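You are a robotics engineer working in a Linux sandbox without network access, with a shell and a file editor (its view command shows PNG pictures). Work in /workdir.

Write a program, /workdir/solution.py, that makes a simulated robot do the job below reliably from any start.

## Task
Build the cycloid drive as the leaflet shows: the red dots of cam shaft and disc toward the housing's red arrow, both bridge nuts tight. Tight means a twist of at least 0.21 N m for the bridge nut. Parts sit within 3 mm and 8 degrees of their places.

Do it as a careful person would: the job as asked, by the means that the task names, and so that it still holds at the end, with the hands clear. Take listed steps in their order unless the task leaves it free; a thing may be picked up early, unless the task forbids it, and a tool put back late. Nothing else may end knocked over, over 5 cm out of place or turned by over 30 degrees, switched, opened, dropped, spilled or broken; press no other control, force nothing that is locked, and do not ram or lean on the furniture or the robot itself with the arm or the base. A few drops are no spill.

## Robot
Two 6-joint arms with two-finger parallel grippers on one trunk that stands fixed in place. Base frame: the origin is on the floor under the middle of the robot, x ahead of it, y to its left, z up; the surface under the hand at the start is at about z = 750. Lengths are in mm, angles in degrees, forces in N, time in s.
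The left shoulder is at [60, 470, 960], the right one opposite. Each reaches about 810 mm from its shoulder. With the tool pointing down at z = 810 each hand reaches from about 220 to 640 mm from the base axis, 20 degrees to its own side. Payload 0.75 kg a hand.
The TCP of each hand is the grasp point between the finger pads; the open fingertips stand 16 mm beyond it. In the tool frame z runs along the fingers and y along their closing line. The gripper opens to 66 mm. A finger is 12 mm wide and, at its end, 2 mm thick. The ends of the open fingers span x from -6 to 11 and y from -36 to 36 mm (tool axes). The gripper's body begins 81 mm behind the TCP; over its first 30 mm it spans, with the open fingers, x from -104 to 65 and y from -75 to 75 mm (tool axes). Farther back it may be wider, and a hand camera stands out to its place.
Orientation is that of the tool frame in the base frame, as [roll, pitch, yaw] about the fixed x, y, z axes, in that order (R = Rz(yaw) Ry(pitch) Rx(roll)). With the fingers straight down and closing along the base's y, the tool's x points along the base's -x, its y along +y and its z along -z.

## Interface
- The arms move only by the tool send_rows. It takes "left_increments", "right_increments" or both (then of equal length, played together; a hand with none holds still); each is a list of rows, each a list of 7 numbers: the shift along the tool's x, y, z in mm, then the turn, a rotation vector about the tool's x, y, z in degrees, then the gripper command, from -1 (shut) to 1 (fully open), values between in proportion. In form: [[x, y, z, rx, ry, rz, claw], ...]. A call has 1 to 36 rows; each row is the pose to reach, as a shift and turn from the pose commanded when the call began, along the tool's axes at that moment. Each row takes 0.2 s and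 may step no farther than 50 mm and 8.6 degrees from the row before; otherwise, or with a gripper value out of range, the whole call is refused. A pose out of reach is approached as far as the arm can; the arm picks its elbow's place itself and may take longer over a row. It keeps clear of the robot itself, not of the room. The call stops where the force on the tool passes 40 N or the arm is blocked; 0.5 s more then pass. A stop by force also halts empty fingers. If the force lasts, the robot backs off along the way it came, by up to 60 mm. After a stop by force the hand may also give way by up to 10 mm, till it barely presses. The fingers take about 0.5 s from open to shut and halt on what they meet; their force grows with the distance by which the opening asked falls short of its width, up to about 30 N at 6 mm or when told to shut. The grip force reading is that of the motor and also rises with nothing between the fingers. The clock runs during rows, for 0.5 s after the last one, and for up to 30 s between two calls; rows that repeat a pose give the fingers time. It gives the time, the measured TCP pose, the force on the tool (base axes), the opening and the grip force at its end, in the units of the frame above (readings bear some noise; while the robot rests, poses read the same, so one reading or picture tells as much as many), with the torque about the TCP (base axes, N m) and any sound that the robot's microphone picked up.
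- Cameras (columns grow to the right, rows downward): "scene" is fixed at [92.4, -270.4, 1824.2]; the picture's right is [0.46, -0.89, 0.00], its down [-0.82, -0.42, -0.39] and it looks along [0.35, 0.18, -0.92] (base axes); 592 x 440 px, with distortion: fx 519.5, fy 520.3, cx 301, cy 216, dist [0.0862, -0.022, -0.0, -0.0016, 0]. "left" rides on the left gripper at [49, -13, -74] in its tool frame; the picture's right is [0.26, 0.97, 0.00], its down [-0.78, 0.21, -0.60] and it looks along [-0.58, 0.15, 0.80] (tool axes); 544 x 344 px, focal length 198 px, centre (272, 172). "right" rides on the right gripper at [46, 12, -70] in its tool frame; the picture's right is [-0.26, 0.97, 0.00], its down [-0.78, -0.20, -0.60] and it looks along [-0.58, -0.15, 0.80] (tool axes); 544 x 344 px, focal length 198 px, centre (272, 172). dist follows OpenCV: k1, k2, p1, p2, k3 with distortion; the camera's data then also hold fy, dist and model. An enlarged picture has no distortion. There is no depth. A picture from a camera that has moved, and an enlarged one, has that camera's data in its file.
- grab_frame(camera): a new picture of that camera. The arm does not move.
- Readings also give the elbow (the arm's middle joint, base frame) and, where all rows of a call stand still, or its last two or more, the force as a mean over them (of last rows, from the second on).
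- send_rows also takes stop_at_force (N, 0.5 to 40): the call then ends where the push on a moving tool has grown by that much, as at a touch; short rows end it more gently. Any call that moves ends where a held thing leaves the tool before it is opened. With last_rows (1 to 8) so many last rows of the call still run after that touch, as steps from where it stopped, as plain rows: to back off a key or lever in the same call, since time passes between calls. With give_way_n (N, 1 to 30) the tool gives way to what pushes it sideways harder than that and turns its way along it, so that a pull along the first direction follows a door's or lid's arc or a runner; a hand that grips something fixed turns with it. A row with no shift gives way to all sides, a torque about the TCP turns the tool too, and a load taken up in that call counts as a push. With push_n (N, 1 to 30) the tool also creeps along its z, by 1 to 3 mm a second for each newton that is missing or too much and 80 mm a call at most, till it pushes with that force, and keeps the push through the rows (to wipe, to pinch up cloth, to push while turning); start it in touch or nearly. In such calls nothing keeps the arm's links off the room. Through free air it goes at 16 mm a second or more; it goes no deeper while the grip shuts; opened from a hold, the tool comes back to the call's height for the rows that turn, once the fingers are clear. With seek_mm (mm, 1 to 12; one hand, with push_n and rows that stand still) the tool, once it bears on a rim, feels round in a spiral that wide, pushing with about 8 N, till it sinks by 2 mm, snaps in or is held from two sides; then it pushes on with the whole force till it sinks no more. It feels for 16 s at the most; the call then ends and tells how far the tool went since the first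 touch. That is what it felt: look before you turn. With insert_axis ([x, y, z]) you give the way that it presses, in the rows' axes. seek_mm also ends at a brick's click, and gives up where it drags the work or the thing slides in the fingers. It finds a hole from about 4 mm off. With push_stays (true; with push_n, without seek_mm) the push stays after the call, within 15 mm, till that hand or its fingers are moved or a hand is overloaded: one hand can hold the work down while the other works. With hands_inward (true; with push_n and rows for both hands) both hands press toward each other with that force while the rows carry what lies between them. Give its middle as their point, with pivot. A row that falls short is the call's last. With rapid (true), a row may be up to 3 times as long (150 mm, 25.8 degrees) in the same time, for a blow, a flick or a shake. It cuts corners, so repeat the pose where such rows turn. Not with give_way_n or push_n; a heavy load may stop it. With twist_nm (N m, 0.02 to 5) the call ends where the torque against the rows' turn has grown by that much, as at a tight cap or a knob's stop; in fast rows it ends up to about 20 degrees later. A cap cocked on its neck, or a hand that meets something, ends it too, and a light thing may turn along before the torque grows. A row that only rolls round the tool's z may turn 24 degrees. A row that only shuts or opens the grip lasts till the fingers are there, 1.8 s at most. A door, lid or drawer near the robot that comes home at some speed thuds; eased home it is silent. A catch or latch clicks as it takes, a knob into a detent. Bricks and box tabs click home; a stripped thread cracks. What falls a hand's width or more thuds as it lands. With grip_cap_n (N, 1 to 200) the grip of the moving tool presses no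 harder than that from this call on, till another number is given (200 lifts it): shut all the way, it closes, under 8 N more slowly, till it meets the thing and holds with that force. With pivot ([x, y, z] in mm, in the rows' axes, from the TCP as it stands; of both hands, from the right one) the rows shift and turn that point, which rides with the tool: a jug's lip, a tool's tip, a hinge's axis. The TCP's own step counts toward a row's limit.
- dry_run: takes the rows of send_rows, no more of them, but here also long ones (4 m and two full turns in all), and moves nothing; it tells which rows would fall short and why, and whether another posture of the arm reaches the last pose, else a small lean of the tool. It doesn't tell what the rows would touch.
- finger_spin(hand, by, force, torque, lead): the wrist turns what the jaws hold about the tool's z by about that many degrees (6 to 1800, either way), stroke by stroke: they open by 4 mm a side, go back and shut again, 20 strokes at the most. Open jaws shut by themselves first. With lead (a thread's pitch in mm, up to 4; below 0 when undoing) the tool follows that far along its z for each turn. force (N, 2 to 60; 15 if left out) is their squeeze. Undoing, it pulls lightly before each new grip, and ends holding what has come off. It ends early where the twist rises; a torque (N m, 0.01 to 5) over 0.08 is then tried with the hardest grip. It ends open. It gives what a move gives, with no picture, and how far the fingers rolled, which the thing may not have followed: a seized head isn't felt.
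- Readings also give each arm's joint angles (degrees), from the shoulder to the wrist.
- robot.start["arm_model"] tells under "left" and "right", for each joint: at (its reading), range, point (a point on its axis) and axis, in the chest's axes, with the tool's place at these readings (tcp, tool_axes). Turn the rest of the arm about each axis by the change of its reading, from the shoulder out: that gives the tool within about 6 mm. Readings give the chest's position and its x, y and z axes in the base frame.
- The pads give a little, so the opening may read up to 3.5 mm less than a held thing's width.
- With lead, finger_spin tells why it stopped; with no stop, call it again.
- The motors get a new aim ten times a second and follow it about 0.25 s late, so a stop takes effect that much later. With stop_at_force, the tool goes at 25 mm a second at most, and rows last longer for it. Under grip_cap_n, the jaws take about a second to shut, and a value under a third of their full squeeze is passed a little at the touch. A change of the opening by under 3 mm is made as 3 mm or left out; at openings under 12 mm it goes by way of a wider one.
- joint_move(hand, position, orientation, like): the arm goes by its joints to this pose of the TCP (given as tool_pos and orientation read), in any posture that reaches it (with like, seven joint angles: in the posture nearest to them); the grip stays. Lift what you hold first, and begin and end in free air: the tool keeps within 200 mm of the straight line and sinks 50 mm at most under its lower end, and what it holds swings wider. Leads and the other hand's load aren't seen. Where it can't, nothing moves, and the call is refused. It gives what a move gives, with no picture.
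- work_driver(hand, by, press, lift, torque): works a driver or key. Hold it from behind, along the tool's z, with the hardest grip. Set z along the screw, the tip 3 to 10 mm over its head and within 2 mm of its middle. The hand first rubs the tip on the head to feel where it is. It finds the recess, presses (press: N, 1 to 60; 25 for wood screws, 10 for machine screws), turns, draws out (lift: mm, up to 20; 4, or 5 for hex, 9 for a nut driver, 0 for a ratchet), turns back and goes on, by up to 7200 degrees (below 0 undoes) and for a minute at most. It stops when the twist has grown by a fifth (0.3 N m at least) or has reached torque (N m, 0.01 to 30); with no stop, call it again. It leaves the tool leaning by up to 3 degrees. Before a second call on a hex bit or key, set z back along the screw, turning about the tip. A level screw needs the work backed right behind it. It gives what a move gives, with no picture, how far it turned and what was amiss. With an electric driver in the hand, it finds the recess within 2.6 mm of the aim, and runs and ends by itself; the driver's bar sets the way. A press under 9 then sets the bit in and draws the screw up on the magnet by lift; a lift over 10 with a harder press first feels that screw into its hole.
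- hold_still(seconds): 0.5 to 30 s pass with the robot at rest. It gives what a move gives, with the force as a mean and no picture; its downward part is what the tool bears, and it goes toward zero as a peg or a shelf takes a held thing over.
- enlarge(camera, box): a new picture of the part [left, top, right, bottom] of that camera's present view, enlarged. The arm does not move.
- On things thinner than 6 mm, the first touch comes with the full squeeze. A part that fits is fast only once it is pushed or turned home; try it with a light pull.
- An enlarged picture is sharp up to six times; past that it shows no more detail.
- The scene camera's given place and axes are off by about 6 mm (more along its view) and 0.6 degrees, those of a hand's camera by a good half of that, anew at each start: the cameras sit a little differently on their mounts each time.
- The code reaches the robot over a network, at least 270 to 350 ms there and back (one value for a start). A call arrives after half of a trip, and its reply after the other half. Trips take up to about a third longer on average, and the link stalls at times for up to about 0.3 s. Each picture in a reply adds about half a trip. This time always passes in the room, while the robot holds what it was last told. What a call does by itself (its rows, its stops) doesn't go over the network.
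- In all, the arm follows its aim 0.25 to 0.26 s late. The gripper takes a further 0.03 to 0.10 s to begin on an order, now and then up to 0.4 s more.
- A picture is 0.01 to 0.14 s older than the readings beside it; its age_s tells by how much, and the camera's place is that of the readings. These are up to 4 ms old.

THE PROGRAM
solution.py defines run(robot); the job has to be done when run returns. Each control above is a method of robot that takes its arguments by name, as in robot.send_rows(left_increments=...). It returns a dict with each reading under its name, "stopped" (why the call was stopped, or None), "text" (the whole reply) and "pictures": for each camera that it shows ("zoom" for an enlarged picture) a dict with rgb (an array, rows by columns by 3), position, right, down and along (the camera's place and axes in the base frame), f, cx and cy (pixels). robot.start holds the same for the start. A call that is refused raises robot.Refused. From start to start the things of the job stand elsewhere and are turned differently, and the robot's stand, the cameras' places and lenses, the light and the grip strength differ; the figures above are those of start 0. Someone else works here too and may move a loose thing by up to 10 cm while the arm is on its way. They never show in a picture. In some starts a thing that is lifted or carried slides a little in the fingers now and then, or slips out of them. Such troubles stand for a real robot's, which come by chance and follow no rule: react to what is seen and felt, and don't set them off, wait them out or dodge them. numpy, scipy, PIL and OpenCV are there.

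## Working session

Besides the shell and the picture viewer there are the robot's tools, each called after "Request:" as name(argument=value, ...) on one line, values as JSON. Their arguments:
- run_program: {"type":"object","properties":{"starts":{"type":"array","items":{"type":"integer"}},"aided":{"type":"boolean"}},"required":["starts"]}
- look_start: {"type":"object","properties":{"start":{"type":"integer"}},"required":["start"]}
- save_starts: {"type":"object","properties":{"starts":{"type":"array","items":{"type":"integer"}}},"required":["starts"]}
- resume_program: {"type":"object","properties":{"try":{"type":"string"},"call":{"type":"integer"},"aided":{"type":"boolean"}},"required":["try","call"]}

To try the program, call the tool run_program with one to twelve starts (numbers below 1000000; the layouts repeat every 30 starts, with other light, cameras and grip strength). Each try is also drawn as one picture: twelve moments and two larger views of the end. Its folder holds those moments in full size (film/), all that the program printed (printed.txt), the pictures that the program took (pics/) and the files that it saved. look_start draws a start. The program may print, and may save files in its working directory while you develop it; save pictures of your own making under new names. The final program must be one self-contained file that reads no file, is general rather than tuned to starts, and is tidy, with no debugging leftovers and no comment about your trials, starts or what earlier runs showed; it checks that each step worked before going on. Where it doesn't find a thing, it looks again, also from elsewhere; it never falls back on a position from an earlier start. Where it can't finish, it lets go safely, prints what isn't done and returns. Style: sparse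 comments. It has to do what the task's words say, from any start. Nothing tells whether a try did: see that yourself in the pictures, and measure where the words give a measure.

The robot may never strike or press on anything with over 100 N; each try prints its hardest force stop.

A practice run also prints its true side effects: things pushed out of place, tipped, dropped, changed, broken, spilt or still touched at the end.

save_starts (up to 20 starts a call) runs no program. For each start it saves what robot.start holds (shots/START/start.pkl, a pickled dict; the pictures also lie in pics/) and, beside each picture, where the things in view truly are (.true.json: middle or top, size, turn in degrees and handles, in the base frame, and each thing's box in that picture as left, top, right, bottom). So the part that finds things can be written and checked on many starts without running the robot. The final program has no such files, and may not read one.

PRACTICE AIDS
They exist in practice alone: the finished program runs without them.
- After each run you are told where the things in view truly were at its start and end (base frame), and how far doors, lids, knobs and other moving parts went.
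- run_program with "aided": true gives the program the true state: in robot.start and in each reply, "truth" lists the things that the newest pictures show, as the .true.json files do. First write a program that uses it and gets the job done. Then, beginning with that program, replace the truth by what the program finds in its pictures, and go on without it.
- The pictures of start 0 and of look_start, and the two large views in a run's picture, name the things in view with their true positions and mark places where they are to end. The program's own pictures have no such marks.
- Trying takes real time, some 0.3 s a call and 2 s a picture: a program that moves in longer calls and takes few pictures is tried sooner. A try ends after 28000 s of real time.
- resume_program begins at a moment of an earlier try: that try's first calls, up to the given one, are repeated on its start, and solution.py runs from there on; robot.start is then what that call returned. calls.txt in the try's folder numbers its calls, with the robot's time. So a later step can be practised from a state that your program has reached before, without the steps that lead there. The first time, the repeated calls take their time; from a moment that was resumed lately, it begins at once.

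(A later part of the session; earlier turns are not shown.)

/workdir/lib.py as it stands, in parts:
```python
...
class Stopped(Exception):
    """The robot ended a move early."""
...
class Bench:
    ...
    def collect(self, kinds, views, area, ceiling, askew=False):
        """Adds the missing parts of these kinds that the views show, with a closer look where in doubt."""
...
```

Request:
run_program(starts=[106,107,109,111,117,118,120,123,126,127,134,136], aided=true)

```text
start 106: the program ran to its end; ended at 2318 s after 1201 calls; force stops 1, the hardest at 40 N; side effects: none; picture: runs/048_start106/film.png
truly, at the start (base frame, mm): drive housing middle [402.0, -99.0, 786.0], turned 52.0 degrees; ring pin middle [397.0, 323.0, 763.0], turned -162.0 degrees; ring pin middle [340.0, 284.0, 771.0], turned -5.0 degrees; ring pin middle [495.0, 154.0, 771.0], turned -118.0 degrees; ring pin middle [378.0, 220.0, 771.0], turned -90.0 degrees; ring pin middle [287.0, 222.0, 771.0], turned -106.0 degrees; ring pin middle [316.0, 328.0, 756.0], turned -16.0 degrees; ring pin middle [347.0, 203.0, 771.0], turned 92.0 degrees; ring pin middle [410.0, 183.0, 771.0], turned 51.0 degrees; ring pin middle [298.0, 276.0, 771.0], turned 4.0 degrees; cam shaft middle [333.0, 57.0, 778.0], turned -99.0 degrees; bronze bush middle [434.0, 95.0, 768.0], turned 127.0 degrees; lobed disc middle [318.0, -335.0, 768.0], turned 94.0 degrees; output flange middle [372.0, -455.0, 779.0], turned 100.0 degrees; bridge plate middle [467.0, -425.0, 770.0], turned -84.0 degrees; bridge nut middle [470.0, 293.0, 765.0], turned 157.0 degrees
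truly, at the end (base frame, mm): drive housing middle [402.0, -99.0, 786.0], turned 52.0 degrees; ring pin middle [438.0, -127.0, 781.0], turned 131.0 degrees; ring pin middle [360.0, -116.0, 781.0], turned -147.0 degrees; ring pin middle [408.0, -55.0, 781.0], turned -128.0 degrees; ring pin middle [412.0, -144.0, 781.0], turned -140.0 degrees; ring pin middle [378.0, -61.0, 781.0], turned 93.0 degrees; ring pin middle [359.0, -86.0, 781.0], turned 13.0 degrees; ring pin middle [447.0, -98.0, 781.0], turned 151.0 degrees; cam shaft middle [404.0, -101.0, 796.0], turned 47.0 degrees; lobed disc middle [404.0, -101.0, 786.0], turned 54.0 degrees; output flange middle [402.0, -99.0, 799.0], turned 54.0 degrees; bridge plate middle [402.0, -99.0, 807.0], turned 52.0 degrees; bridge nut middle [470.0, 293.0, 765.0], turned 157.0 degrees; bridge nut middle [286.0, 183.0, 765.0], turned 179.0 degrees; kitting board middle [397.0, -433.0, 757.0], turned -84.0 degrees; table scale tare button middle [494.0, 570.0, 769.0], slid to -0.0 (shut 0.0, open 2.0)
truly, parts that move: table scale tare button slides from 0 (shut) to 2 (open) mm: -0 at the start, -0 to -0 on the way, -0 at the end
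Not done: the nuts; harness ends before the nuts.

start 107: the program ran to its end; ended at 2279 s after 1195 calls; force stops 0; side effects: none; picture: runs/048_start107/film.png
truly, at the start (base frame, mm): drive housing middle [361.0, -68.0, 786.0], turned -84.0 degrees; ring pin middle [232.0, 242.0, 771.0], turned 9.0 degrees; ring pin middle [261.0, 144.0, 771.0], turned 64.0 degrees; ring pin middle [320.0, 179.0, 771.0], turned -180.0 degrees; ring pin middle [362.0, 155.0, 771.0], turned 175.0 degrees; ring pin middle [242.0, 305.0, 771.0], turned -25.0 degrees; ring pin middle [357.0, 258.0, 771.0], turned 28.0 degrees; ring pin middle [429.0, 264.0, 771.0], turned 128.0 degrees; ring pin middle [244.0, 178.0, 771.0], turned -67.0 degrees; ring pin middle [396.0, 170.0, 771.0], turned -145.0 degrees; cam shaft middle [241.0, 81.0, 786.0], turned -92.0 degrees; bronze bush middle [433.0, 72.0, 768.0], turned 91.0 degrees; lobed disc middle [258.0, -317.0, 768.0], turned -179.0 degrees; output flange middle [343.0, -460.0, 779.0], turned 85.0 degrees; bridge plate middle [419.0, -403.0, 770.0], turned -83.0 degrees; bridge nut middle [279.0, 215.0, 765.0], turned -5.0 degrees
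truly, at the end (base frame, mm): drive housing middle [361.0, -68.0, 786.0], turned -84.0 degrees; ring pin middle [358.0, -114.0, 781.0], turned -165.0 degrees; ring pin middle [316.0, -73.0, 781.0], turned 55.0 degrees; ring pin middle [404.0, -80.0, 781.0], turned 171.0 degrees; ring pin middle [329.0, -101.0, 781.0], turned 149.0 degrees; ring pin middle [323.0, -43.0, 781.0], turned -63.0 degrees; ring pin middle [387.0, -105.0, 781.0], turned -10.0 degrees; ring pin middle [379.0, -27.0, 781.0], turned 104.0 degrees; ring pin middle [348.0, -25.0, 781.0], turned -92.0 degrees; ring pin middle [401.0, -49.0, 781.0], turned -154.0 degrees; cam shaft middle [358.0, -69.0, 796.0], turned -83.0 degrees; bronze bush middle [358.0, -68.0, 786.0], turned 67.0 degrees; lobed disc middle [358.0, -68.0, 786.0], turned -84.0 degrees; output flange middle [360.0, -68.0, 799.0], turned 6.0 degrees; bridge plate middle [360.0, -68.0, 807.0], turned -84.0 degrees; bridge nut middle [279.0, 215.0, 765.0], turned -5.0 degrees
Not done: the nuts; harness ends before the nuts.

start 109: the program ran to its end; ended at 2564 s after 1295 calls; force stops 0; side effects: none; picture: runs/048_start109/film.png
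truly, at the start (base frame, mm): drive housing middle [363.0, -18.0, 786.0], turned 57.0 degrees; ring pin middle [263.0, 263.0, 756.0], turned -93.0 degrees; ring pin middle [455.0, 424.0, 763.0], turned 22.0 degrees; ring pin middle [498.0, 425.0, 763.0], turned 121.0 degrees; ring pin middle [306.0, 307.0, 771.0], turned 26.0 degrees; ring pin middle [357.0, 253.0, 771.0], turned 77.0 degrees; ring pin middle [338.0, 340.0, 771.0], turned 152.0 degrees; ring pin middle [322.0, 387.0, 771.0], turned 57.0 degrees; ring pin middle [307.0, 254.0, 771.0], turned -155.0 degrees; ring pin middle [391.0, 397.0, 771.0], turned 128.0 degrees; cam shaft middle [288.0, 192.0, 786.0], turned 138.0 degrees; bronze bush middle [452.0, 231.0, 768.0], turned -40.0 degrees; lobed disc middle [357.0, -230.0, 768.0], turned -18.0 degrees; output flange middle [375.0, -383.0, 779.0], turned 65.0 degrees; bridge plate middle [474.0, -285.0, 770.0], turned -88.0 degrees; bridge nut middle [440.0, 380.0, 765.0], turned 175.0 degrees
truly, at the end (base frame, mm): drive housing middle [363.0, -18.0, 786.0], turned 57.0 degrees; ring pin middle [401.0, -42.0, 781.0], turned -25.0 degrees; ring pin middle [408.0, -13.0, 781.0], turned 74.0 degrees; ring pin middle [320.0, -7.0, 781.0], turned -7.0 degrees; ring pin middle [323.0, -38.0, 781.0], turned 43.0 degrees; ring pin middle [395.0, 15.0, 781.0], turned 103.0 degrees; ring pin middle [337.0, 18.0, 781.0], turned 10.0 degrees; ring pin middle [376.0, -61.0, 781.0], turned -174.0 degrees; ring pin middle [366.0, 27.0, 781.0], turned 80.0 degrees; cam shaft middle [366.0, -19.0, 796.0], turned 52.0 degrees; bronze bush middle [365.0, -19.0, 786.0], turned -68.0 degrees; lobed disc middle [365.0, -20.0, 786.0], turned 57.0 degrees;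 output flange middle [363.0, -18.0, 799.0], turned -122.0 degrees; bridge plate middle [364.0, -19.0, 807.0], turned -123.0 degrees; bridge nut middle [441.0, 381.0, 765.0], turned 175.0 degrees; bridge nut middle [422.0, 315.0, 765.0], turned 118.0 degrees
Not done: the nuts; harness ends before the nuts.

start 111: the program ran to its end; ended at 3108 s after 1646 calls; force stops 0; side effects: none; picture: runs/048_start111/film.png
truly, at the start (base frame, mm): drive housing middle [297.0, -68.0, 786.0], turned -108.0 degrees; ring pin middle [452.0, 245.0, 771.0], turned -52.0 degrees; ring pin middle [281.0, 209.0, 771.0], turned -167.0 degrees; ring pin middle [257.0, 374.0, 756.0], turned 15.0 degrees; ring pin middle [409.0, 201.0, 771.0], turned 179.0 degrees; ring pin middle [386.0, 238.0, 771.0], turned 135.0 degrees; ring pin middle [357.0, 216.0, 771.0], turned 1.0 degrees; ring pin middle [348.0, 374.0, 756.0], turned -9.0 degrees; ring pin middle [248.0, 297.0, 771.0], turned -93.0 degrees; ring pin middle [317.0, 359.0, 771.0], turned -179.0 degrees; cam shaft middle [315.0, 134.0, 786.0], turned 80.0 degrees; bronze bush middle [381.0, 113.0, 765.0], turned -111.0 degrees; lobed disc middle [308.0, -236.0, 768.0], turned -172.0 degrees; output flange middle [288.0, -422.0, 779.0], turned 97.0 degrees; bridge plate middle [435.0, -325.0, 770.0], turned -91.0 degrees; bridge nut middle [395.0, 370.0, 759.0], turned -93.0 degrees
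truly, at the end (base frame, mm): drive housing middle [297.0, -68.0, 786.0], turned -108.0 degrees; ring pin middle [276.0, -108.0, 781.0], turned -107.0 degrees; ring pin middle [304.0, -24.0, 781.0], turned 115.0 degrees; ring pin middle [255.0, -86.0, 781.0], turned 135.0 degrees; ring pin middle [343.0, -67.0, 781.0], turned 102.0 degrees; ring pin middle [254.0, -55.0, 781.0], turned -33.0 degrees; ring pin middle [333.0, -96.0, 781.0], turned -86.0 degrees; ring pin middle [273.0, -30.0, 781.0], turned -114.0 degrees; ring pin middle [331.0, -39.0, 781.0], turned 148.0 degrees; bronze bush middle [294.0, -68.0, 786.0], turned -110.0 degrees; lobed disc middle [294.0, -67.0, 786.0], turned -108.0 degrees; output flange middle [296.0, -70.0, 803.0], turned -112.0 degrees; bridge plate middle [436.0, -326.0, 770.0], turned -92.0 degrees; bridge nut middle [395.0, 370.0, 759.0], turned -93.0 degrees; bridge nut middle [419.0, 305.0, 765.0], turned 37.0 degrees; kitting board middle [365.0, -325.0, 757.0], turned -91.0 degrees
Not done: the flange, the bridge, the nuts; no output flange was found.

start 117: the program ran to its end; ended at 1871 s after 955 calls; force stops 0; side effects: none; picture: runs/048_start117/film.png
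truly, at the start (base frame, mm): drive housing middle [322.0, -118.0, 786.0], turned 0.0 degrees; ring pin middle [477.0, 275.0, 763.0], turned 122.0 degrees; ring pin middle [336.0, 205.0, 771.0], turned 90.0 degrees; ring pin middle [288.0, 199.0, 771.0], turned 73.0 degrees; ring pin middle [262.0, 246.0, 756.0], turned -90.0 degrees; ring pin middle [423.0, 123.0, 771.0], turned 77.0 degrees; ring pin middle [287.0, 274.0, 763.0], turned -84.0 degrees; ring pin middle [311.0, 88.0, 771.0], turned -176.0 degrees; ring pin middle [304.0, 231.0, 771.0], turned -18.0 degrees; ring pin middle [361.0, 235.0, 771.0], turned -159.0 degrees; cam shaft middle [552.0, 31.0, 759.0], turned -89.0 degrees; bronze bush middle [533.0, 192.0, 764.0], turned -110.0 degrees; lobed disc middle [396.0, -341.0, 768.0], turned -93.0 degrees; output flange middle [332.0, -544.0, 779.0], turned 86.0 degrees; bridge plate middle [480.0, -463.0, 770.0], turned -92.0 degrees; bridge nut middle [379.0, 100.0, 765.0], turned 168.0 degrees
truly, at the end (base frame, mm): drive housing middle [322.0, -118.0, 786.0], turned 0.0 degrees; ring pin middle [361.0, -97.0, 781.0], turned 91.0 degrees; ring pin middle [306.0, -76.0, 781.0], turned 74.0 degrees; ring pin middle [350.0, -153.0, 781.0], turned -154.0 degrees; ring pin middle [277.0, -126.0, 781.0], turned 96.0 degrees; ring pin middle [337.0, -76.0, 781.0], turned 77.0 degrees; ring pin middle [292.0, -153.0, 781.0], turned 34.0 degrees; ring pin middle [283.0, -96.0, 781.0], turned 179.0 degrees; ring pin middle [366.0, -126.0, 781.0], turned -48.0 degrees; ring pin middle [321.0, -164.0, 781.0], turned 171.0 degrees; cam shaft middle [321.0, -122.0, 796.0], turned -3.0 degrees; bronze bush middle [321.0, -122.0, 786.0], turned -154.0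 degrees; lobed disc middle [321.0, -122.0, 786.0], turned -1.0 degrees; output flange middle [285.0, -241.0, 781.0], turned 96.0 degrees; bridge plate middle [480.0, -463.0, 770.0], turned -92.0 degrees; bridge nut middle [379.0, 100.0, 765.0], turned 168.0 degrees
CRASH np.array([len(points) and len(points) * small.scan(points, normals, np.zeros((1, 3)))[0]
                       for points, normals, _ in outlines])
numpy._core._exceptions._UFuncOutputCastingError: Cannot cast ufunc 'add' output from dtype('float64') to dtype('int64') with casting rule 'same_kind'

start 118: the program ran to its end; ended at 3869 s after 2004 calls; force stops 0; side effects: none; picture: runs/048_start118/film.png
truly, at the start (base frame, mm): drive housing middle [298.0, -51.0, 786.0], turned -104.0 degrees; ring pin middle [313.0, 245.0, 771.0], turned -11.0 degrees; ring pin middle [419.0, 215.0, 771.0], turned 121.0 degrees; ring pin middle [409.0, 354.0, 771.0], turned -124.0 degrees; ring pin middle [451.0, 258.0, 771.0], turned 150.0 degrees; ring pin middle [265.0, 385.0, 756.0], turned 161.0 degrees; ring pin middle [421.0, 186.0, 771.0], turned 141.0 degrees; ring pin middle [288.0, 356.0, 771.0], turned -149.0 degrees; ring pin middle [246.0, 230.0, 771.0], turned -21.0 degrees; ring pin middle [223.0, 284.0, 763.0], turned 123.0 degrees; cam shaft middle [516.0, 231.0, 759.0], turned -91.0 degrees; bronze bush middle [482.0, 329.0, 764.0], turned 77.0 degrees; lobed disc middle [243.0, -244.0, 766.0], turned 176.0 degrees; output flange middle [292.0, -350.0, 779.0], turned 114.0 degrees; bridge plate middle [426.0, -378.0, 770.0], turned -91.0 degrees; bridge nut middle [395.0, 299.0, 765.0], turned -159.0 degrees
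truly, at the end (base frame, mm): drive housing middle [298.0, -51.0, 786.0], turned -104.0 degrees; ring pin middle [255.0, -41.0, 781.0], turned -39.0 degrees; ring pin middle [258.0, -71.0, 781.0], turned 94.0 degrees; ring pin middle [330.0, -19.0, 781.0], turned -164.0 degrees; ring pin middle [301.0, -6.0, 781.0], turned 61.0 degrees; ring pin middle [311.0, -94.0, 781.0], turned -77.0 degrees; ring pin middle [343.0, -46.0, 781.0], turned 128.0 degrees; ring pin middle [272.0, -14.0, 781.0], turned 168.0 degrees; ring pin middle [336.0, -76.0, 781.0], turned 119.0 degrees; cam shaft middle [296.0, -49.0, 796.0], turned -105.0 degrees; bronze bush middle [296.0, -50.0, 786.0], turned -74.0 degrees; lobed disc middle [296.0, -49.0, 786.0], turned -104.0 degrees; output flange middle [299.0, -50.0, 800.0], turned -103.0 degrees; bridge plate middle [301.0, -91.0, 803.0], turned 159.0 degrees; bridge nut middle [394.0, 297.0, 765.0], turned -158.0 degrees; bridge nut middle [362.0, 211.0, 765.0], turned -2.0 degrees
Not done: the bridge, the nuts; no grip suits the bridge plate.

start 120: the program ran to its end; ended at 2685 s after 1376 calls; force stops 0; side effects: none; picture: runs/048_start120/film.png
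truly, at the start (base frame, mm): drive housing middle [417.0, -135.0, 786.0], turned 105.0 degrees; ring pin middle [338.0, 223.0, 771.0], turned 4.0 degrees; ring pin middle [370.0, 236.0, 771.0], turned 165.0 degrees; ring pin middle [317.0, 99.0, 756.0], turned 90.0 degrees; ring pin middle [390.0, 181.0, 771.0], turned 94.0 degrees; ring pin middle [551.0, 241.0, 771.0], turned -51.0 degrees; ring pin middle [364.0, 193.0, 771.0], turned 157.0 degrees; ring pin middle [533.0, 150.0, 771.0], turned -48.0 degrees; ring pin middle [486.0, 133.0, 771.0], turned -25.0 degrees; ring pin middle [485.0, 287.0, 756.0], turned -41.0 degrees; cam shaft middle [582.0, 11.0, 778.0], turned -148.0 degrees; bronze bush middle [321.0, 23.0, 764.0], turned 68.0 degrees; lobed disc middle [440.0, -310.0, 767.0], turned 47.0 degrees; output flange middle [426.0, -539.0, 779.0], turned 78.0 degrees; bridge plate middle [524.0, -442.0, 770.0], turned -95.0 degrees; bridge nut middle [432.0, 121.0, 765.0], turned 123.0 degrees
truly, at the end (base frame, mm): drive housing middle [417.0, -135.0, 786.0], turned 105.0 degrees; ring pin middle [405.0, -178.0, 781.0], turned -25.0 degrees; ring pin middle [385.0, -103.0, 781.0], turned -19.0 degrees; ring pin middle [460.0, -123.0, 781.0], turned -71.0 degrees; ring pin middle [436.0, -176.0, 781.0], turned 78.0 degrees; ring pin middle [443.0, -98.0, 781.0], turned -62.0 degrees; ring pin middle [380.0, -161.0, 781.0], turned 139.0 degrees; ring pin middle [412.0, -90.0, 781.0], turned -76.0 degrees; ring pin middle [372.0, -131.0, 781.0], turned -47.0 degrees; ring pin middle [457.0, -154.0, 781.0], turned -38.0 degrees; cam shaft middle [420.0, -134.0, 796.0], turned 105.0 degrees; bronze bush middle [420.0, -135.0, 786.0], turned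 29.0 degrees; lobed disc middle [420.0, -134.0, 786.0], turned 105.0 degrees; output flange middle [417.0, -135.0, 799.0], turned -165.0 degrees; bridge plate middle [416.0, -134.0, 807.0], turned -75.0 degrees; bridge nut middle [432.0, 121.0, 765.0], turned 123.0 degrees
Not done: the nuts; harness ends before the nuts.

start 123: the program ran to its end; ended at 1286 s after 651 calls; force stops 0; side effects: none; picture: runs/048_start123/film.png
truly, at the start (base frame, mm): drive housing middle [467.0, -8.0, 786.0], turned -79.0 degrees; ring pin middle [485.0, 230.0, 771.0], turned -41.0 degrees; ring pin middle [315.0, 337.0, 756.0], turned -97.0 degrees; ring pin middle [373.0, 378.0, 756.0], turned -3.0 degrees; ring pin middle [383.0, 221.0, 771.0], turned 119.0 degrees; ring pin middle [404.0, 352.0, 771.0], turned 176.0 degrees; ring pin middle [466.0, 316.0, 771.0], turned -7.0 degrees; ring pin middle [486.0, 347.0, 771.0], turned 169.0 degrees; ring pin middle [340.0, 204.0, 771.0], turned -98.0 degrees; ring pin middle [530.0, 202.0, 771.0], turned 63.0 degrees; cam shaft middle [335.0, 125.0, 786.0], turned -153.0 degrees; bronze bush middle [576.0, 366.0, 764.0], turned -94.0 degrees; lobed disc middle [402.0, -207.0, 766.0], turned 160.0 degrees; output flange middle [421.0, -442.0, 779.0], turned -59.0 degrees; bridge plate middle [536.0, -341.0, 770.0], turned -90.0 degrees; bridge nut middle [542.0, 277.0, 765.0], turned 83.0 degrees
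truly, at the end (base frame, mm): drive housing middle [467.0, -8.0, 786.0], turned -79.0 degrees; ring pin middle [439.0, -43.0, 781.0], turned -60.0 degrees; ring pin middle [468.0, -53.0, 781.0], turned -161.0 degrees; ring pin middle [497.0, -42.0, 781.0], turned 35.0 degrees; ring pin middle [511.0, -15.0, 781.0], turned 86.0 degrees; ring pin middle [428.0, 14.0, 781.0], turned 142.0 degrees; ring pin middle [482.0, 34.0, 781.0], turned -41.0 degrees; ring pin middle [423.0, -17.0, 781.0], turned 136.0 degrees; ring pin middle [452.0, 34.0, 781.0], turned -134.0 degrees; ring pin middle [505.0, 15.0, 781.0], turned 43.0 degrees; cam shaft middle [464.0, -9.0, 796.0], turned -79.0 degrees; bronze bush middle [464.0, -8.0, 786.0], turned -144.0 degrees; lobed disc middle [464.0, -8.0, 786.0], turned -79.0 degrees; output flange middle [424.0, 307.0, 789.0], turned -62.0 degrees; bridge plate middle [536.0, -341.0, 770.0], turned -90.0 degrees; bridge nut middle [542.0, 277.0, 765.0], turned 83.0 degrees
CRASH np.array([len(points) and len(points) * small.scan(points, normals, np.zeros((1, 3)))[0]
                       for points, normals, _ in outlines])
numpy._core._exceptions._UFuncOutputCastingError: Cannot cast ufunc 'add' output from dtype('float64') to dtype('int64') with casting rule 'same_kind'

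start 126: the program ran to its end; ended at 2517 s after 1292 calls; force stops 0; side effects: none; picture: runs/048_start126/film.png
truly, at the start (base frame, mm): drive housing middle [476.0, -89.0, 786.0], turned -101.0 degrees; ring pin middle [601.0, 300.0, 771.0], turned -31.0 degrees; ring pin middle [506.0, 320.0, 763.0], turned -14.0 degrees; ring pin middle [414.0, 151.0, 771.0], turned -132.0 degrees; ring pin middle [478.0, 139.0, 771.0], turned -21.0 degrees; ring pin middle [386.0, 177.0, 771.0], turned -99.0 degrees; ring pin middle [407.0, 209.0, 771.0], turned 176.0 degrees; ring pin middle [602.0, 237.0, 771.0], turned 102.0 degrees; ring pin middle [376.0, 323.0, 763.0], turned -173.0 degrees; ring pin middle [566.0, 290.0, 771.0], turned -128.0 degrees; cam shaft middle [606.0, 111.0, 786.0], turned -171.0 degrees; bronze bush middle [421.0, 58.0, 764.0], turned 117.0 degrees; lobed disc middle [385.0, -296.0, 767.0], turned -177.0 degrees; output flange middle [439.0, -404.0, 779.0], turned 157.0 degrees; bridge plate middle [580.0, -403.0, 770.0], turned -89.0 degrees; bridge nut middle [386.0, 277.0, 765.0], turned 153.0 degrees
truly, at the end (base frame, mm): drive housing middle [476.0, -89.0, 786.0], turned -101.0 degrees; ring pin middle [432.0, -81.0, 781.0], turned -59.0 degrees; ring pin middle [448.0, -55.0, 781.0], turned -55.0 degrees; ring pin middle [477.0, -44.0, 781.0], turned -167.0 degrees; ring pin middle [521.0, -82.0, 781.0], turned -76.0 degrees; ring pin middle [460.0, -132.0, 781.0], turned -91.0 degrees; ring pin middle [515.0, -112.0, 781.0], turned 119.0 degrees; ring pin middle [437.0, -111.0, 781.0], turned 72.0 degrees; ring pin middle [492.0, -132.0, 781.0], turned 131.0 degrees; ring pin middle [506.0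, -55.0, 781.0], turned -171.0 degrees; cam shaft middle [474.0, -89.0, 796.0], turned -96.0 degrees; bronze bush middle [473.0, -89.0, 786.0], turned 119.0 degrees; lobed disc middle [473.0, -89.0, 786.0], turned -100.0 degrees; output flange middle [438.0, -431.0, 789.0], turned -17.0 degrees; bridge plate middle [580.0, -403.0, 770.0], turned -89.0 degrees; bridge nut middle [386.0, 277.0, 765.0], turned 153.0 degrees
Not done: the flange, the bridge, the nuts; no output flange was found.

start 127: the program ran to its end; ended at 2518 s after 1265 calls; force stops 0; side effects: none; picture: runs/048_start127/film.png
truly, at the start (base frame, mm): drive housing middle [355.0, -151.0, 786.0], turned 173.0 degrees; ring pin middle [394.0, 274.0, 763.0], turned -124.0 degrees; ring pin middle [407.0, 169.0, 771.0], turned -31.0 degrees; ring pin middle [287.0, 156.0, 771.0], turned 126.0 degrees; ring pin middle [360.0, 136.0, 771.0], turned -159.0 degrees; ring pin middle [301.0, 194.0, 771.0], turned 25.0 degrees; ring pin middle [374.0, 103.0, 771.0], turned 17.0 degrees; ring pin middle [337.0, 254.0, 763.0], turned -36.0 degrees; ring pin middle [473.0, 209.0, 771.0], turned 28.0 degrees; ring pin middle [301.0, 229.0, 771.0], turned 145.0 degrees; cam shaft middle [389.0, 31.0, 786.0], turned -26.0 degrees; bronze bush middle [460.0, 14.0, 768.0], turned 81.0 degrees; lobed disc middle [275.0, -383.0, 768.0], turned 94.0 degrees; output flange middle [331.0, -495.0, 779.0], turned 48.0 degrees; bridge plate middle [463.0, -448.0, 770.0], turned -83.0 degrees; bridge nut middle [448.0, 153.0, 765.0], turned 19.0 degrees
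truly, at the end (base frame, mm): drive housing middle [355.0, -151.0, 786.0], turned 173.0 degrees; ring pin middle [392.0, -178.0, 781.0], turned -174.0 degrees; ring pin middle [312.0, -138.0, 781.0], turned -90.0 degrees; ring pin middle [401.0, -148.0, 781.0], turned 77.0 degrees; ring pin middle [331.0, -114.0, 781.0], turned 179.0 degrees; ring pin middle [335.0, -191.0, 781.0], turned -12.0 degrees; ring pin middle [361.0, -107.0, 781.0], turned -4.0 degrees; ring pin middle [366.0, -195.0, 781.0], turned -87.0 degrees; ring pin middle [388.0, -120.0, 781.0], turned -16.0 degrees; ring pin middle [314.0, -169.0, 781.0], turned -12.0 degrees; cam shaft middle [356.0, -147.0, 797.0], turned 175.0 degrees; bronze bush middle [356.0, -147.0, 786.0], turned 73.0 degrees; lobed disc middle [356.0, -148.0, 786.0], turned 174.0 degrees; output flange middle [364.0, -186.0, 806.0], turned -135.0 degrees; bridge plate middle [463.0, -448.0, 770.0], turned -83.0 degrees; bridge nut middle [448.0, 153.0, 765.0], turned 19.0 degrees
Not done: the flange, the bridge, the nuts; no output flange was found.

start 134: the program ran to its end; ended at 1643 s after 853 calls; force stops 0; side effects: none; picture: runs/048_start134/film.png
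truly, at the start (base frame, mm): drive housing middle [417.0, -82.0, 786.0], turned -27.0 degrees; ring pin middle [258.0, 139.0, 756.0], turned -89.0 degrees; ring pin middle [378.0, 140.0, 771.0], turned -21.0 degrees; ring pin middle [499.0, 219.0, 771.0], turned -164.0 degrees; ring pin middle [267.0, 262.0, 756.0], turned 90.0 degrees; ring pin middle [343.0, 171.0, 771.0], turned 54.0 degrees; ring pin middle [408.0, 260.0, 771.0], turned -139.0 degrees; ring pin middle [381.0, 325.0, 763.0], turned -113.0 degrees; ring pin middle [288.0, 319.0, 763.0], turned -157.0 degrees; ring pin middle [439.0, 145.0, 771.0], turned 76.0 degrees; cam shaft middle [440.0, 56.0, 778.0], turned 78.0 degrees; bronze bush middle [499.0, 127.0, 768.0], turned -92.0 degrees; lobed disc middle [373.0, -308.0, 768.0], turned 149.0 degrees; output flange middle [363.0, -413.0, 779.0], turned -92.0 degrees; bridge plate middle [463.0, -431.0, 770.0], turned -96.0 degrees; bridge nut middle [271.0, 210.0, 759.0], turned 46.0 degrees
truly, at the end (base frame, mm): drive housing middle [417.0, -82.0, 786.0], turned -27.0 degrees; ring pin middle [427.0, -125.0, 781.0], turned -173.0 degrees; ring pin middle [450.0, -51.0, 781.0], turned -33.0 degrees; ring pin middle [462.0, -79.0, 781.0], turned -177.0 degrees; ring pin middle [453.0, -108.0, 781.0], turned -111.0 degrees; ring pin middle [374.0, -68.0, 781.0], turned 57.0 degrees; ring pin middle [423.0, -37.0, 781.0], turned -151.0 degrees; ring pin middle [393.0, -44.0, 781.0], turned -170.0 degrees; ring pin middle [396.0, -122.0, 781.0], turned -16.0 degrees; ring pin middle [376.0, -99.0, 781.0], turned 64.0 degrees; cam shaft middle [415.0, -84.0, 796.0], turned -29.0 degrees; bronze bush middle [415.0, -84.0, 786.0], turned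 -138.0 degrees; lobed disc middle [415.0, -85.0, 786.0], turned -27.0 degrees; output flange middle [332.0, -334.0, 789.0], turned -119.0 degrees; bridge plate middle [463.0, -431.0, 770.0], turned -96.0 degrees; bridge nut middle [271.0, 210.0, 759.0], turned 45.0 degrees
CRASH np.array([len(points) and len(points) * small.scan(points, normals, np.zeros((1, 3)))[0]
                       for points, normals, _ in outlines])
numpy._core._exceptions._UFuncOutputCastingError: Cannot cast ufunc 'add' output from dtype('float64') to dtype('int64') with casting rule 'same_kind'

start 136: the program ran to its end; ended at 2370 s after 1262 calls; force stops 0; side effects: none; picture: runs/048_start136/film.png
truly, at the start (base frame, mm): drive housing middle [402.0, -99.0, 786.0], turned 52.0 degrees; ring pin middle [397.0, 323.0, 763.0], turned -162.0 degrees; ring pin middle [340.0, 284.0, 771.0], turned -5.0 degrees; ring pin middle [495.0, 154.0, 771.0], turned -118.0 degrees; ring pin middle [378.0, 220.0, 771.0], turned -90.0 degrees; ring pin middle [287.0, 222.0, 771.0], turned -106.0 degrees; ring pin middle [316.0, 328.0, 756.0], turned -16.0 degrees; ring pin middle [347.0, 203.0, 771.0], turned 92.0 degrees; ring pin middle [410.0, 183.0, 771.0], turned 51.0 degrees; ring pin middle [298.0, 276.0, 771.0], turned 4.0 degrees; cam shaft middle [333.0, 57.0, 778.0], turned -99.0 degrees; bronze bush middle [434.0, 95.0, 768.0], turned 127.0 degrees; lobed disc middle [318.0, -335.0, 768.0], turned 94.0 degrees; output flange middle [372.0, -455.0, 779.0], turned 100.0 degrees; bridge plate middle [467.0, -425.0, 770.0], turned -84.0 degrees; bridge nut middle [470.0, 293.0, 765.0], turned 157.0 degrees
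truly, at the end (base frame, mm): drive housing middle [402.0, -99.0, 786.0], turned 52.0 degrees; ring pin middle [438.0, -127.0, 781.0], turned 129.0 degrees; ring pin middle [412.0, -143.0, 781.0], turned 154.0 degrees; ring pin middle [378.0, -61.0, 781.0], turned -111.0 degrees; ring pin middle [381.0, -139.0, 781.0], turned -143.0 degrees; ring pin middle [435.0, -69.0, 781.0], turned -169.0 degrees; ring pin middle [408.0, -54.0, 781.0], turned 99.0 degrees; ring pin middle [359.0, -85.0, 781.0], turned -1.0 degrees; ring pin middle [447.0, -97.0, 781.0], turned 166.0 degrees; cam shaft middle [404.0, -101.0, 796.0], turned 50.0 degrees; bronze bush middle [404.0, -101.0, 786.0], turned 86.0 degrees; lobed disc middle [404.0, -100.0, 786.0], turned 52.0 degrees; output flange middle [402.0, -99.0, 799.0], turned -37.0 degrees; bridge plate middle [461.0, -213.0, 755.0], turned 48.0 degrees; bridge nut middle [468.0, 296.0, 765.0], turned 156.0 degrees; bridge nut middle [283.0, 186.0, 765.0], turned 179.0 degrees
Not done: the bridge, the nuts; the bridge plate could not be fitted.
```

```bash
cd /workdir; cat > r.sh <<'EOF'
#!/bin/bash
# r.sh run startpattern maxlines : compact recovery trace
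awk -v p="$2" '$0~p{f=1} f' runs/$1/trace.txt | grep "FORCED\|study\|any_grip\| grip \(left\|right\)\|shove\|tumble\|set_down\|DONE\|collect.*(\|raised\|confirm False\|STOPPED\|  seat \|take_off" | grep -v "STOPPED.*left the tool\|raised Stopped('dropped" | sed 's/output flange/FL/; s/bridge plate/BR/; s/lobed disc/DI/; s/ d \[.*//; s/ F\[.*\] op/ op/; s/collect cpu [0-9]* //; s/  */ /g' | awk '{k=$0; sub(/^ *[0-9]+ #[0-9]+/,"",k); if(k!=last) print; last=k}' | cut -c1-${4:-120} | head -${3:-40}
EOF
chmod +x r.sh; for s in 111 117 123 126 127 134; do echo == $s; ./r.sh 048_start$s "STATE disc" 26; done
```

```text
== 111
 1449 #763 study FL k115 n2 sc 0.88 [ 285.33 -421.84 779.35] lean 0.3
 1459 #769 any_grip 0.4 right width 28 at [-0. 0. 30.] hand tilt 0
 1474 #776 grip right FL [ 285. -422. 779.] lean 0 tilt 0 [-1.04 -0.88 -0.55 -0.08 -0.95 -0.35] op27.1
 1484 #781 FORCED DROP FL 17 22 [296. -65. 887.] 52 housing [296. -69. 750.]
 1496 #792 confirm False
 1564 #828 study FL k132 n2 sc 0.17 [ 331.73 -147.94 803.12] lean 41.9
 1573 #832 study FL k134 n2 sc 0.12 [ 400.53 -181.77 777.34] lean 41.8
 1731 #929 ['BR'] [(433, -327, 770, 0, 0.83)]
 1743 #934 study FL k136 n2 sc 0.12 [ 646.49 -508.59 771.25] lean 0.0
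 1743 #934 ['bush', 'bridge nut'] [(394, 369, 759, 10, 0.86), (419, 303, 766, 0, 0.81)]
 1743 #934 ['stand'] [(295, 165, 761, 0, 0.8)]
 1743 #934 ['FL'] [(399, -252, 779, 180, 0.78)]
 1770 #938 study FL k138 n2 sc 0.85 [ 398.95 -251.6 778.48] lean 179.7
 1779 #944 any_grip 3.2 right width 47.2 at [ 7. 17. 8.] hand tilt 45
 1797 #951 grip right FL [ 399. -252. 779.] lean 180 tilt 135 [ 0.07 -1.2 0.26 -0.64 -0.23 0.33] op45.6
 1821 #959 tumble [(array([ 350., -350., 792.]), 67)] hand tilt 67 op63.6
 1862 #979 study FL k147 n2 sc 0.80 [ 351.53 -345.71 788.45] lean 54.2
 1871 #985 ['FL'] [(352, -346, 794, 54, 0.54)]
 1880 #989 study FL k155 n2 sc 0.81 [ 351.53 -345.58 788.85] lean 54.2
 1891 #995 any_grip 3.9 right width 28 at [ 0. 0. 30.] hand tilt 54
 1908 #1002 grip right FL [ 352. -346. 789.] lean 54 tilt 0 [-0.12 -2.04 -3. -0.39 0.97 -0.1 ] op27.1
 1919 #1007 FORCED DROP FL 20 35 [ 337. -207. 897.] 169 housing [296. -69. 750.]
 1982 #1049 study FL k164 n2 sc 0.86 [ 394.56 -248.92 778.38] lean 179.8
 1991 #1055 ['FL'] [(395, -249, 779, 180, 0.55)]
 2000 #1059 study FL k172 n2 sc 0.89 [ 394.62 -248.87 778.56] lean 179.8
 2009 #1065 any_grip 3.7 right width 47.2 at [ -7. -18. 8.] hand tilt 55
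== 117
 1326 #665 study FL k110 n2 sc 0.86 [ 327.62 -543.52 778.83] lean 0.3
 1336 #671 any_grip 0.4 right width 28 at [ 0. 0. 30.] hand tilt 0
 1349 #678 grip right FL [ 328. -544. 779.] lean 0 tilt 0 [-1.21 0.37 -1.3 -0.17 -0.33 -0.31] op27.3
 1360 #683 FORCED DROP FL 17 24 [ 362. -187. 889.] 148 housing [ 315. -117. 750.]
 1394 #707 ['FL'] [(425, -184, 775, 9, 0.74)]
 1407 #711 study FL k119 n2 sc 0.81 [ 424.2 -184.15 774.62] lean 9.5
 1417 #717 any_grip 0.6 right width 28 at [-0. 0. 30.] hand tilt 10
 1433 #725 grip right FL [ 424. -184. 776.] lean 10 tilt 0 [ 0.27 0.44 0.01 0.38 -0.53 -0.3 ] op27.3
 1442 #730 FORCED DROP FL 8 15 [ 376. -144. 887.] 122 housing [ 315. -117. 750.]
 1487 #756 study FL k128 n2 sc 0.17 [ 507.12 -130.03 771.25] lean 0.0
 1500 #760 study FL k130 n2 sc 0.14 [322.46 -0.96 786.22] lean 54.5
 1512 #764 study FL k132 n2 sc 0.16 [497.21 -30.26 786.12] lean 52.3
 1522 #768 study FL k134 n2 sc 0.22 [328.63 -1.73 786.21] lean 54.5
 1531 #772 study FL k136 n2 sc 0.35 [ 328.59 -194.06 790.69] lean 55.4
 1540 #776 study FL k138 n2 sc 0.24 [ 326.71 -198.3 786.17] lean 53.9
 1704 #881 ['BR'] [(474, -461, 770, 0, 0.62)]
 1723 #886 study FL k140 n2 sc 0.78 [ 522.84 -134.26 768.89] lean 179.4
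 1732 #892 ['FL'] [(523, -134, 771, 180, 0.53)]
 1732 #892 ['bush', 'bridge nut'] [(371, 101, 766, 0, 0.83), (433, 165, 766, 0, 0.77)]
 1732 #892 ['stand'] [(339, 66, 761, 0, 0.75)]
 1732 #892 ['FL'] [(523, -134, 771, 180, 0.53)]
 1752 #896 study FL k148 n2 sc 0.80 [ 522.96 -134.28 769.06] lean 179.4
 1761 #902 any_grip 2.8 right width 47.2 at [ 7. 17. 8.] hand tilt 45
 1780 #909 grip right FL [ 523. -134. 771.] lean 180 tilt 135 [-2.29 -0.07 -1.75 0.18 0.57 0.46] op45.5
 1806 #917 tumble [(array([ 270., -240., 784.]), 67)] hand tilt 68 op63.6
 1847 #945 ['FL'] [(282, -241, 780, 125, 0.73)]
== 123
 1039 #535 study FL k96 n2 sc 0.81 [ 428.09 -437.35 780.05] lean 0.6
 1048 #541 any_grip 3.8 right width 28 at [ 0. -0. 30.] hand tilt 14
 1064 #549 grip right FL [ 428. -437. 779.] lean 0 tilt 14 [ 0.07 0.35 0.58 0.17 -0.7 -0.1 ] op27.4
 1076 #554 FORCED DROP FL 19 27 [486. -65. 899.] 130 housing [467. -2. 750.]
 1135 #585 study FL k105 n2 sc 0.82 [595.11 39.38 768.22] lean 179.8
 1149 #591 ['FL'] [(595, 39, 771, 180, 0.57)]
 1161 #595 study FL k113 n2 sc 0.84 [594.96 39.47 768.49] lean 179.8
 1175 #601 any_grip 3.2 left width 47.2 at [ -7. -17. 8.] hand tilt 45
 1207 #617 grip left FL [595. 39. 771.] lean 180 tilt 135 [-0.38 0.26 -0.42 0.48 0.03 -0.27] op45.7
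 1230 #625 tumble [(array([420., 320., 792.]), 67)] hand tilt 67 op62.6
 1259 #641 ['FL'] [(420, 312, 788, 126, 0.68)]
 1272 #645 study FL k122 n2 sc 0.79 [420.62 313.75 787.84] lean 54.3
 1285 #651 install raised UFuncTypeError(<ufunc 'add'>, 'same_kind', dtype('float64'), dtype('int64'), 2)
 if not bench.study(thing):
 File "solution.py", line 1613, in study
== 126
 1484 #752 grip right cam shaft [474. -90. 796.] lean 0 tilt 0 [-0.46 -0.89 -1.63 0.29 -0.31 -0. ] op8.9
 1498 #761 study FL k118 n2 sc 0.80 [ 435.88 -404.01 780.4 ] lean 0.1
 1510 #767 any_grip 0.8 right width 28 at [ 0. 0. 30.] hand tilt 0
 1523 #774 grip right FL [ 436. -404. 779.] lean 0 tilt 0 [-0.02 0.32 -0.8 -0.06 -0.82 0.41] op26.6
 1534 #779 FORCED DROP FL 14 19 [476. -86. 888.] 40 housing [474. -90. 750.]
 1545 #790 confirm False
 1611 #825 study FL k135 n2 sc 0.14 [600.91 19.59 777.36] lean 42.8
 1624 #829 study FL k137 n2 sc 0.13 [614.56 20.8 777.35] lean 42.8
 1637 #834 study FL k139 n2 sc 0.14 [591.11 -61.87 777.44] lean 43.0
 1802 #935 ['BR'] [(577, -404, 770, 0, 0.94)]
 1802 #935 ['bush', 'bridge nut'] [(386, 276, 766, 0, 0.84), (584, 179, 766, 0, 0.79)]
 1802 #935 ['stand'] [(446, 114, 761, 0, 0.77)]
 1802 #935 ['FL'] [(553, -249, 775, 138, 0.68)]
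 1835 #940 study FL k141 n2 sc 0.60 [ 552.88 -248.53 774.77] lean 138.2
 1878 #962 study FL k143 n2 sc 0.60 [ 552.91 -248.45 774.95] lean 138.1
 1888 #968 ['FL'] [(553, -248, 775, 138, 0.6)]
 1898 #972 study FL k151 n2 sc 0.64 [ 552.97 -248.49 774.7 ] lean 138.1
 1907 #978 any_grip 0.6 right width 47.2 at [18. -7. 8.] hand tilt 13
 1920 #985 grip right FL [ 553. -248. 775.] lean 138 tilt 125 [-0.02 0.17 -1.02 0.15 -0.47 0.11] op46.0
 1941 #992 tumble [(array([ 430., -440., 793.]), 69)] hand tilt 56 op63.0
 1982 #1014 study FL k160 n2 sc 0.15 [ 543.14 -421.82 793.98] lean 59.4
 1988 #1018 study FL k162 n2 sc 0.13 [ 541.26 -446.45 794.1 ] lean 57.6
 1996 #1022 study FL k164 n2 sc 0.14 [ 366.81 -412.5 785.95] lean 50.4
 2003 #1026 study FL k166 n2 sc 0.16 [ 540.85 -454.14 794.2 ] lean 54.0
 2009 #1030 study FL k168 n2 sc 0.14 [ 539.8 -387.23 794.07] lean 54.3
 2187 #1139 ['BR'] [(576, -404, 770, 0, 0.92)]
== 127
 1139 #579 study FL k95 n2 sc 0.85 [ 331.39 -494.56 779.42] lean 0.4
 1153 #585 any_grip 0.3 right width 28 at [ 0. 0. 30.] hand tilt 0
 1168 #592 grip right FL [ 331. -495. 779.] lean 0 tilt 0 [ 0.43 0.62 -0.43 0.18 -1.11 0.19] op27.2
 1178 #597 FORCED DROP FL 16 22 [ 371. -187. 892.] 84 housing [ 353. -150. 750.]
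 1227 #625 study FL k104 n2 sc 0.83 [ 279.57 -331.76 770.65] lean 179.5
 1236 #631 ['FL'] [(280, -332, 771, 180, 0.58)]
 1247 #635 study FL k112 n2 sc 0.87 [ 279.7 -331.69 770.74] lean 179.5
 1256 #641 any_grip 2.5 right width 47.2 at [ 7. 17. 8.] hand tilt 45
 1274 #648 grip right FL [ 280. -332. 771.] lean 180 tilt 135 [-0.54 -0.25 -1.4 -0.18 0.71 -0. ] op45.6
 1282 #651 tumble raised Stopped('stopped in row 9 (right hand): the held thing left the tool; the commanded pose is now
 1327 #675 study FL k121 n2 sc 0.34 [ 284.85 -320.18 777.47] lean 42.8
 1338 #679 study FL k123 n2 sc 0.34 [ 284.99 -320.07 777.4 ] lean 42.6
 1349 #683 study FL k125 n2 sc 0.13 [ 213.46 -192.82 786.17] lean 51.5
 1501 #772 ['BR'] [(461, -448, 770, 0, 0.92)]
 1501 #772 ['bush', 'bridge nut'] [(498, 130, 766, 0, 0.83), (448, 152, 766, 0, 0.82)]
 1501 #772 ['stand'] [(324, 52, 761, 0, 0.79)]
 1531 #777 study FL k127 n2 sc 0.21 [584.45 -28.92 785.79] lean 54.8
 1546 #782 study FL k129 n2 sc 0.14 [600.83 473.61 777.34] lean 41.8
 1562 #787 study FL k131 n2 sc 0.21 [576.49 -44.25 786.23] lean 54.8
 1578 #792 study FL k133 n2 sc 0.13 [524.38 459.09 777.84] lean 34.2
 1591 #796 study FL k135 n2 sc 0.13 [523.83 461.26 777.84] lean 34.3
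 1751 #897 ['BR'] [(461, -448, 770, 0, 0.89)]
 1751 #897 ['bush', 'bridge nut'] [(448, 152, 766, 0, 0.81), (497, 130, 766, 0, 0.78)]
 1751 #897 ['stand'] [(324, 51, 761, 0, 0.8)]
 1751 #897 ['FL'] [(282, -323, 775, 138, 0.72)]
 1785 #901 study FL k137 n2 sc 0.75 [ 284.34 -321.9 775.08] lean 137.9
== 134
 1173 #604 grip right cam shaft [416. -85. 796.] lean 0 tilt 0 [-0.27 -0.44 -0.05 0.25 -0.47 0.06] op8.7
 1187 #613 study FL k106 n2 sc 0.87 [ 357.8 -413.66 779.84] lean 0.2
 1202 #619 any_grip 0.4 right width 28 at [ 0. 0. 30.] hand tilt 0
 1216 #626 grip right FL [ 358. -414. 779.] lean 0 tilt 0 [-1. -0.51 -1.4 -0.14 -0.56 -0.02] op27.2
 1226 #631 FORCED DROP FL 14 20 [ 431. -120. 895.] 89 housing [416. -84. 750.]
 1267 #656 ['FL'] [(500, -218, 775, 138, 0.81)]
 1285 #661 study FL k115 n2 sc 0.75 [ 500.58 -218.43 774.95] lean 137.4
 1297 #667 any_grip 3.0 right width 47.2 at [ 7. 18. 8.] hand tilt 13
 1310 #674 grip right FL [ 501. -218. 775.] lean 137 tilt 125 [ 0.57 -0.92 -0.25 -0.03 -0.65 -0.02] op45.8
 1332 #681 tumble [(array([ 320., -340., 793.]), 69)] hand tilt 56 op62.9
 1376 #707 study FL k124 n2 sc 0.13 [ 409.41 -471.11 786.97] lean 47.1
 1384 #711 study FL k126 n2 sc 0.21 [ 328.34 -333.49 785.74] lean 23.7
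 1392 #715 study FL k128 n2 sc 0.21 [ 329.35 -333.33 786.07] lean 44.6
 1400 #719 study FL k130 n2 sc 0.24 [ 328.14 -333.43 786.09] lean 44.6
 1408 #723 study FL k132 n2 sc 0.14 [ 376.07 -192. 790.75] lean 42.0
 1593 #842 ['BR'] [(457, -433, 770, 0, 0.96)]
 1593 #842 ['bush', 'bridge nut'] [(493, 317, 759, 12, 0.86), (271, 205, 759, 16, 0.8)]
 1593 #842 ['stand'] [(349, 111, 761, 0, 0.81)]
 1593 #842 ['FL'] [(329, -334, 788, 126, 0.78)]
 1631 #847 study FL k134 n2 sc 0.81 [ 327.38 -335.07 789.1 ] lean 54.4
 1642 #853 install raised UFuncTypeError(<ufunc 'add'>, 'same_kind', dtype('float64'), dtype('int64'), 2)
 if not bench.study(thing):
 File "solution.py", line 1613, in study
```

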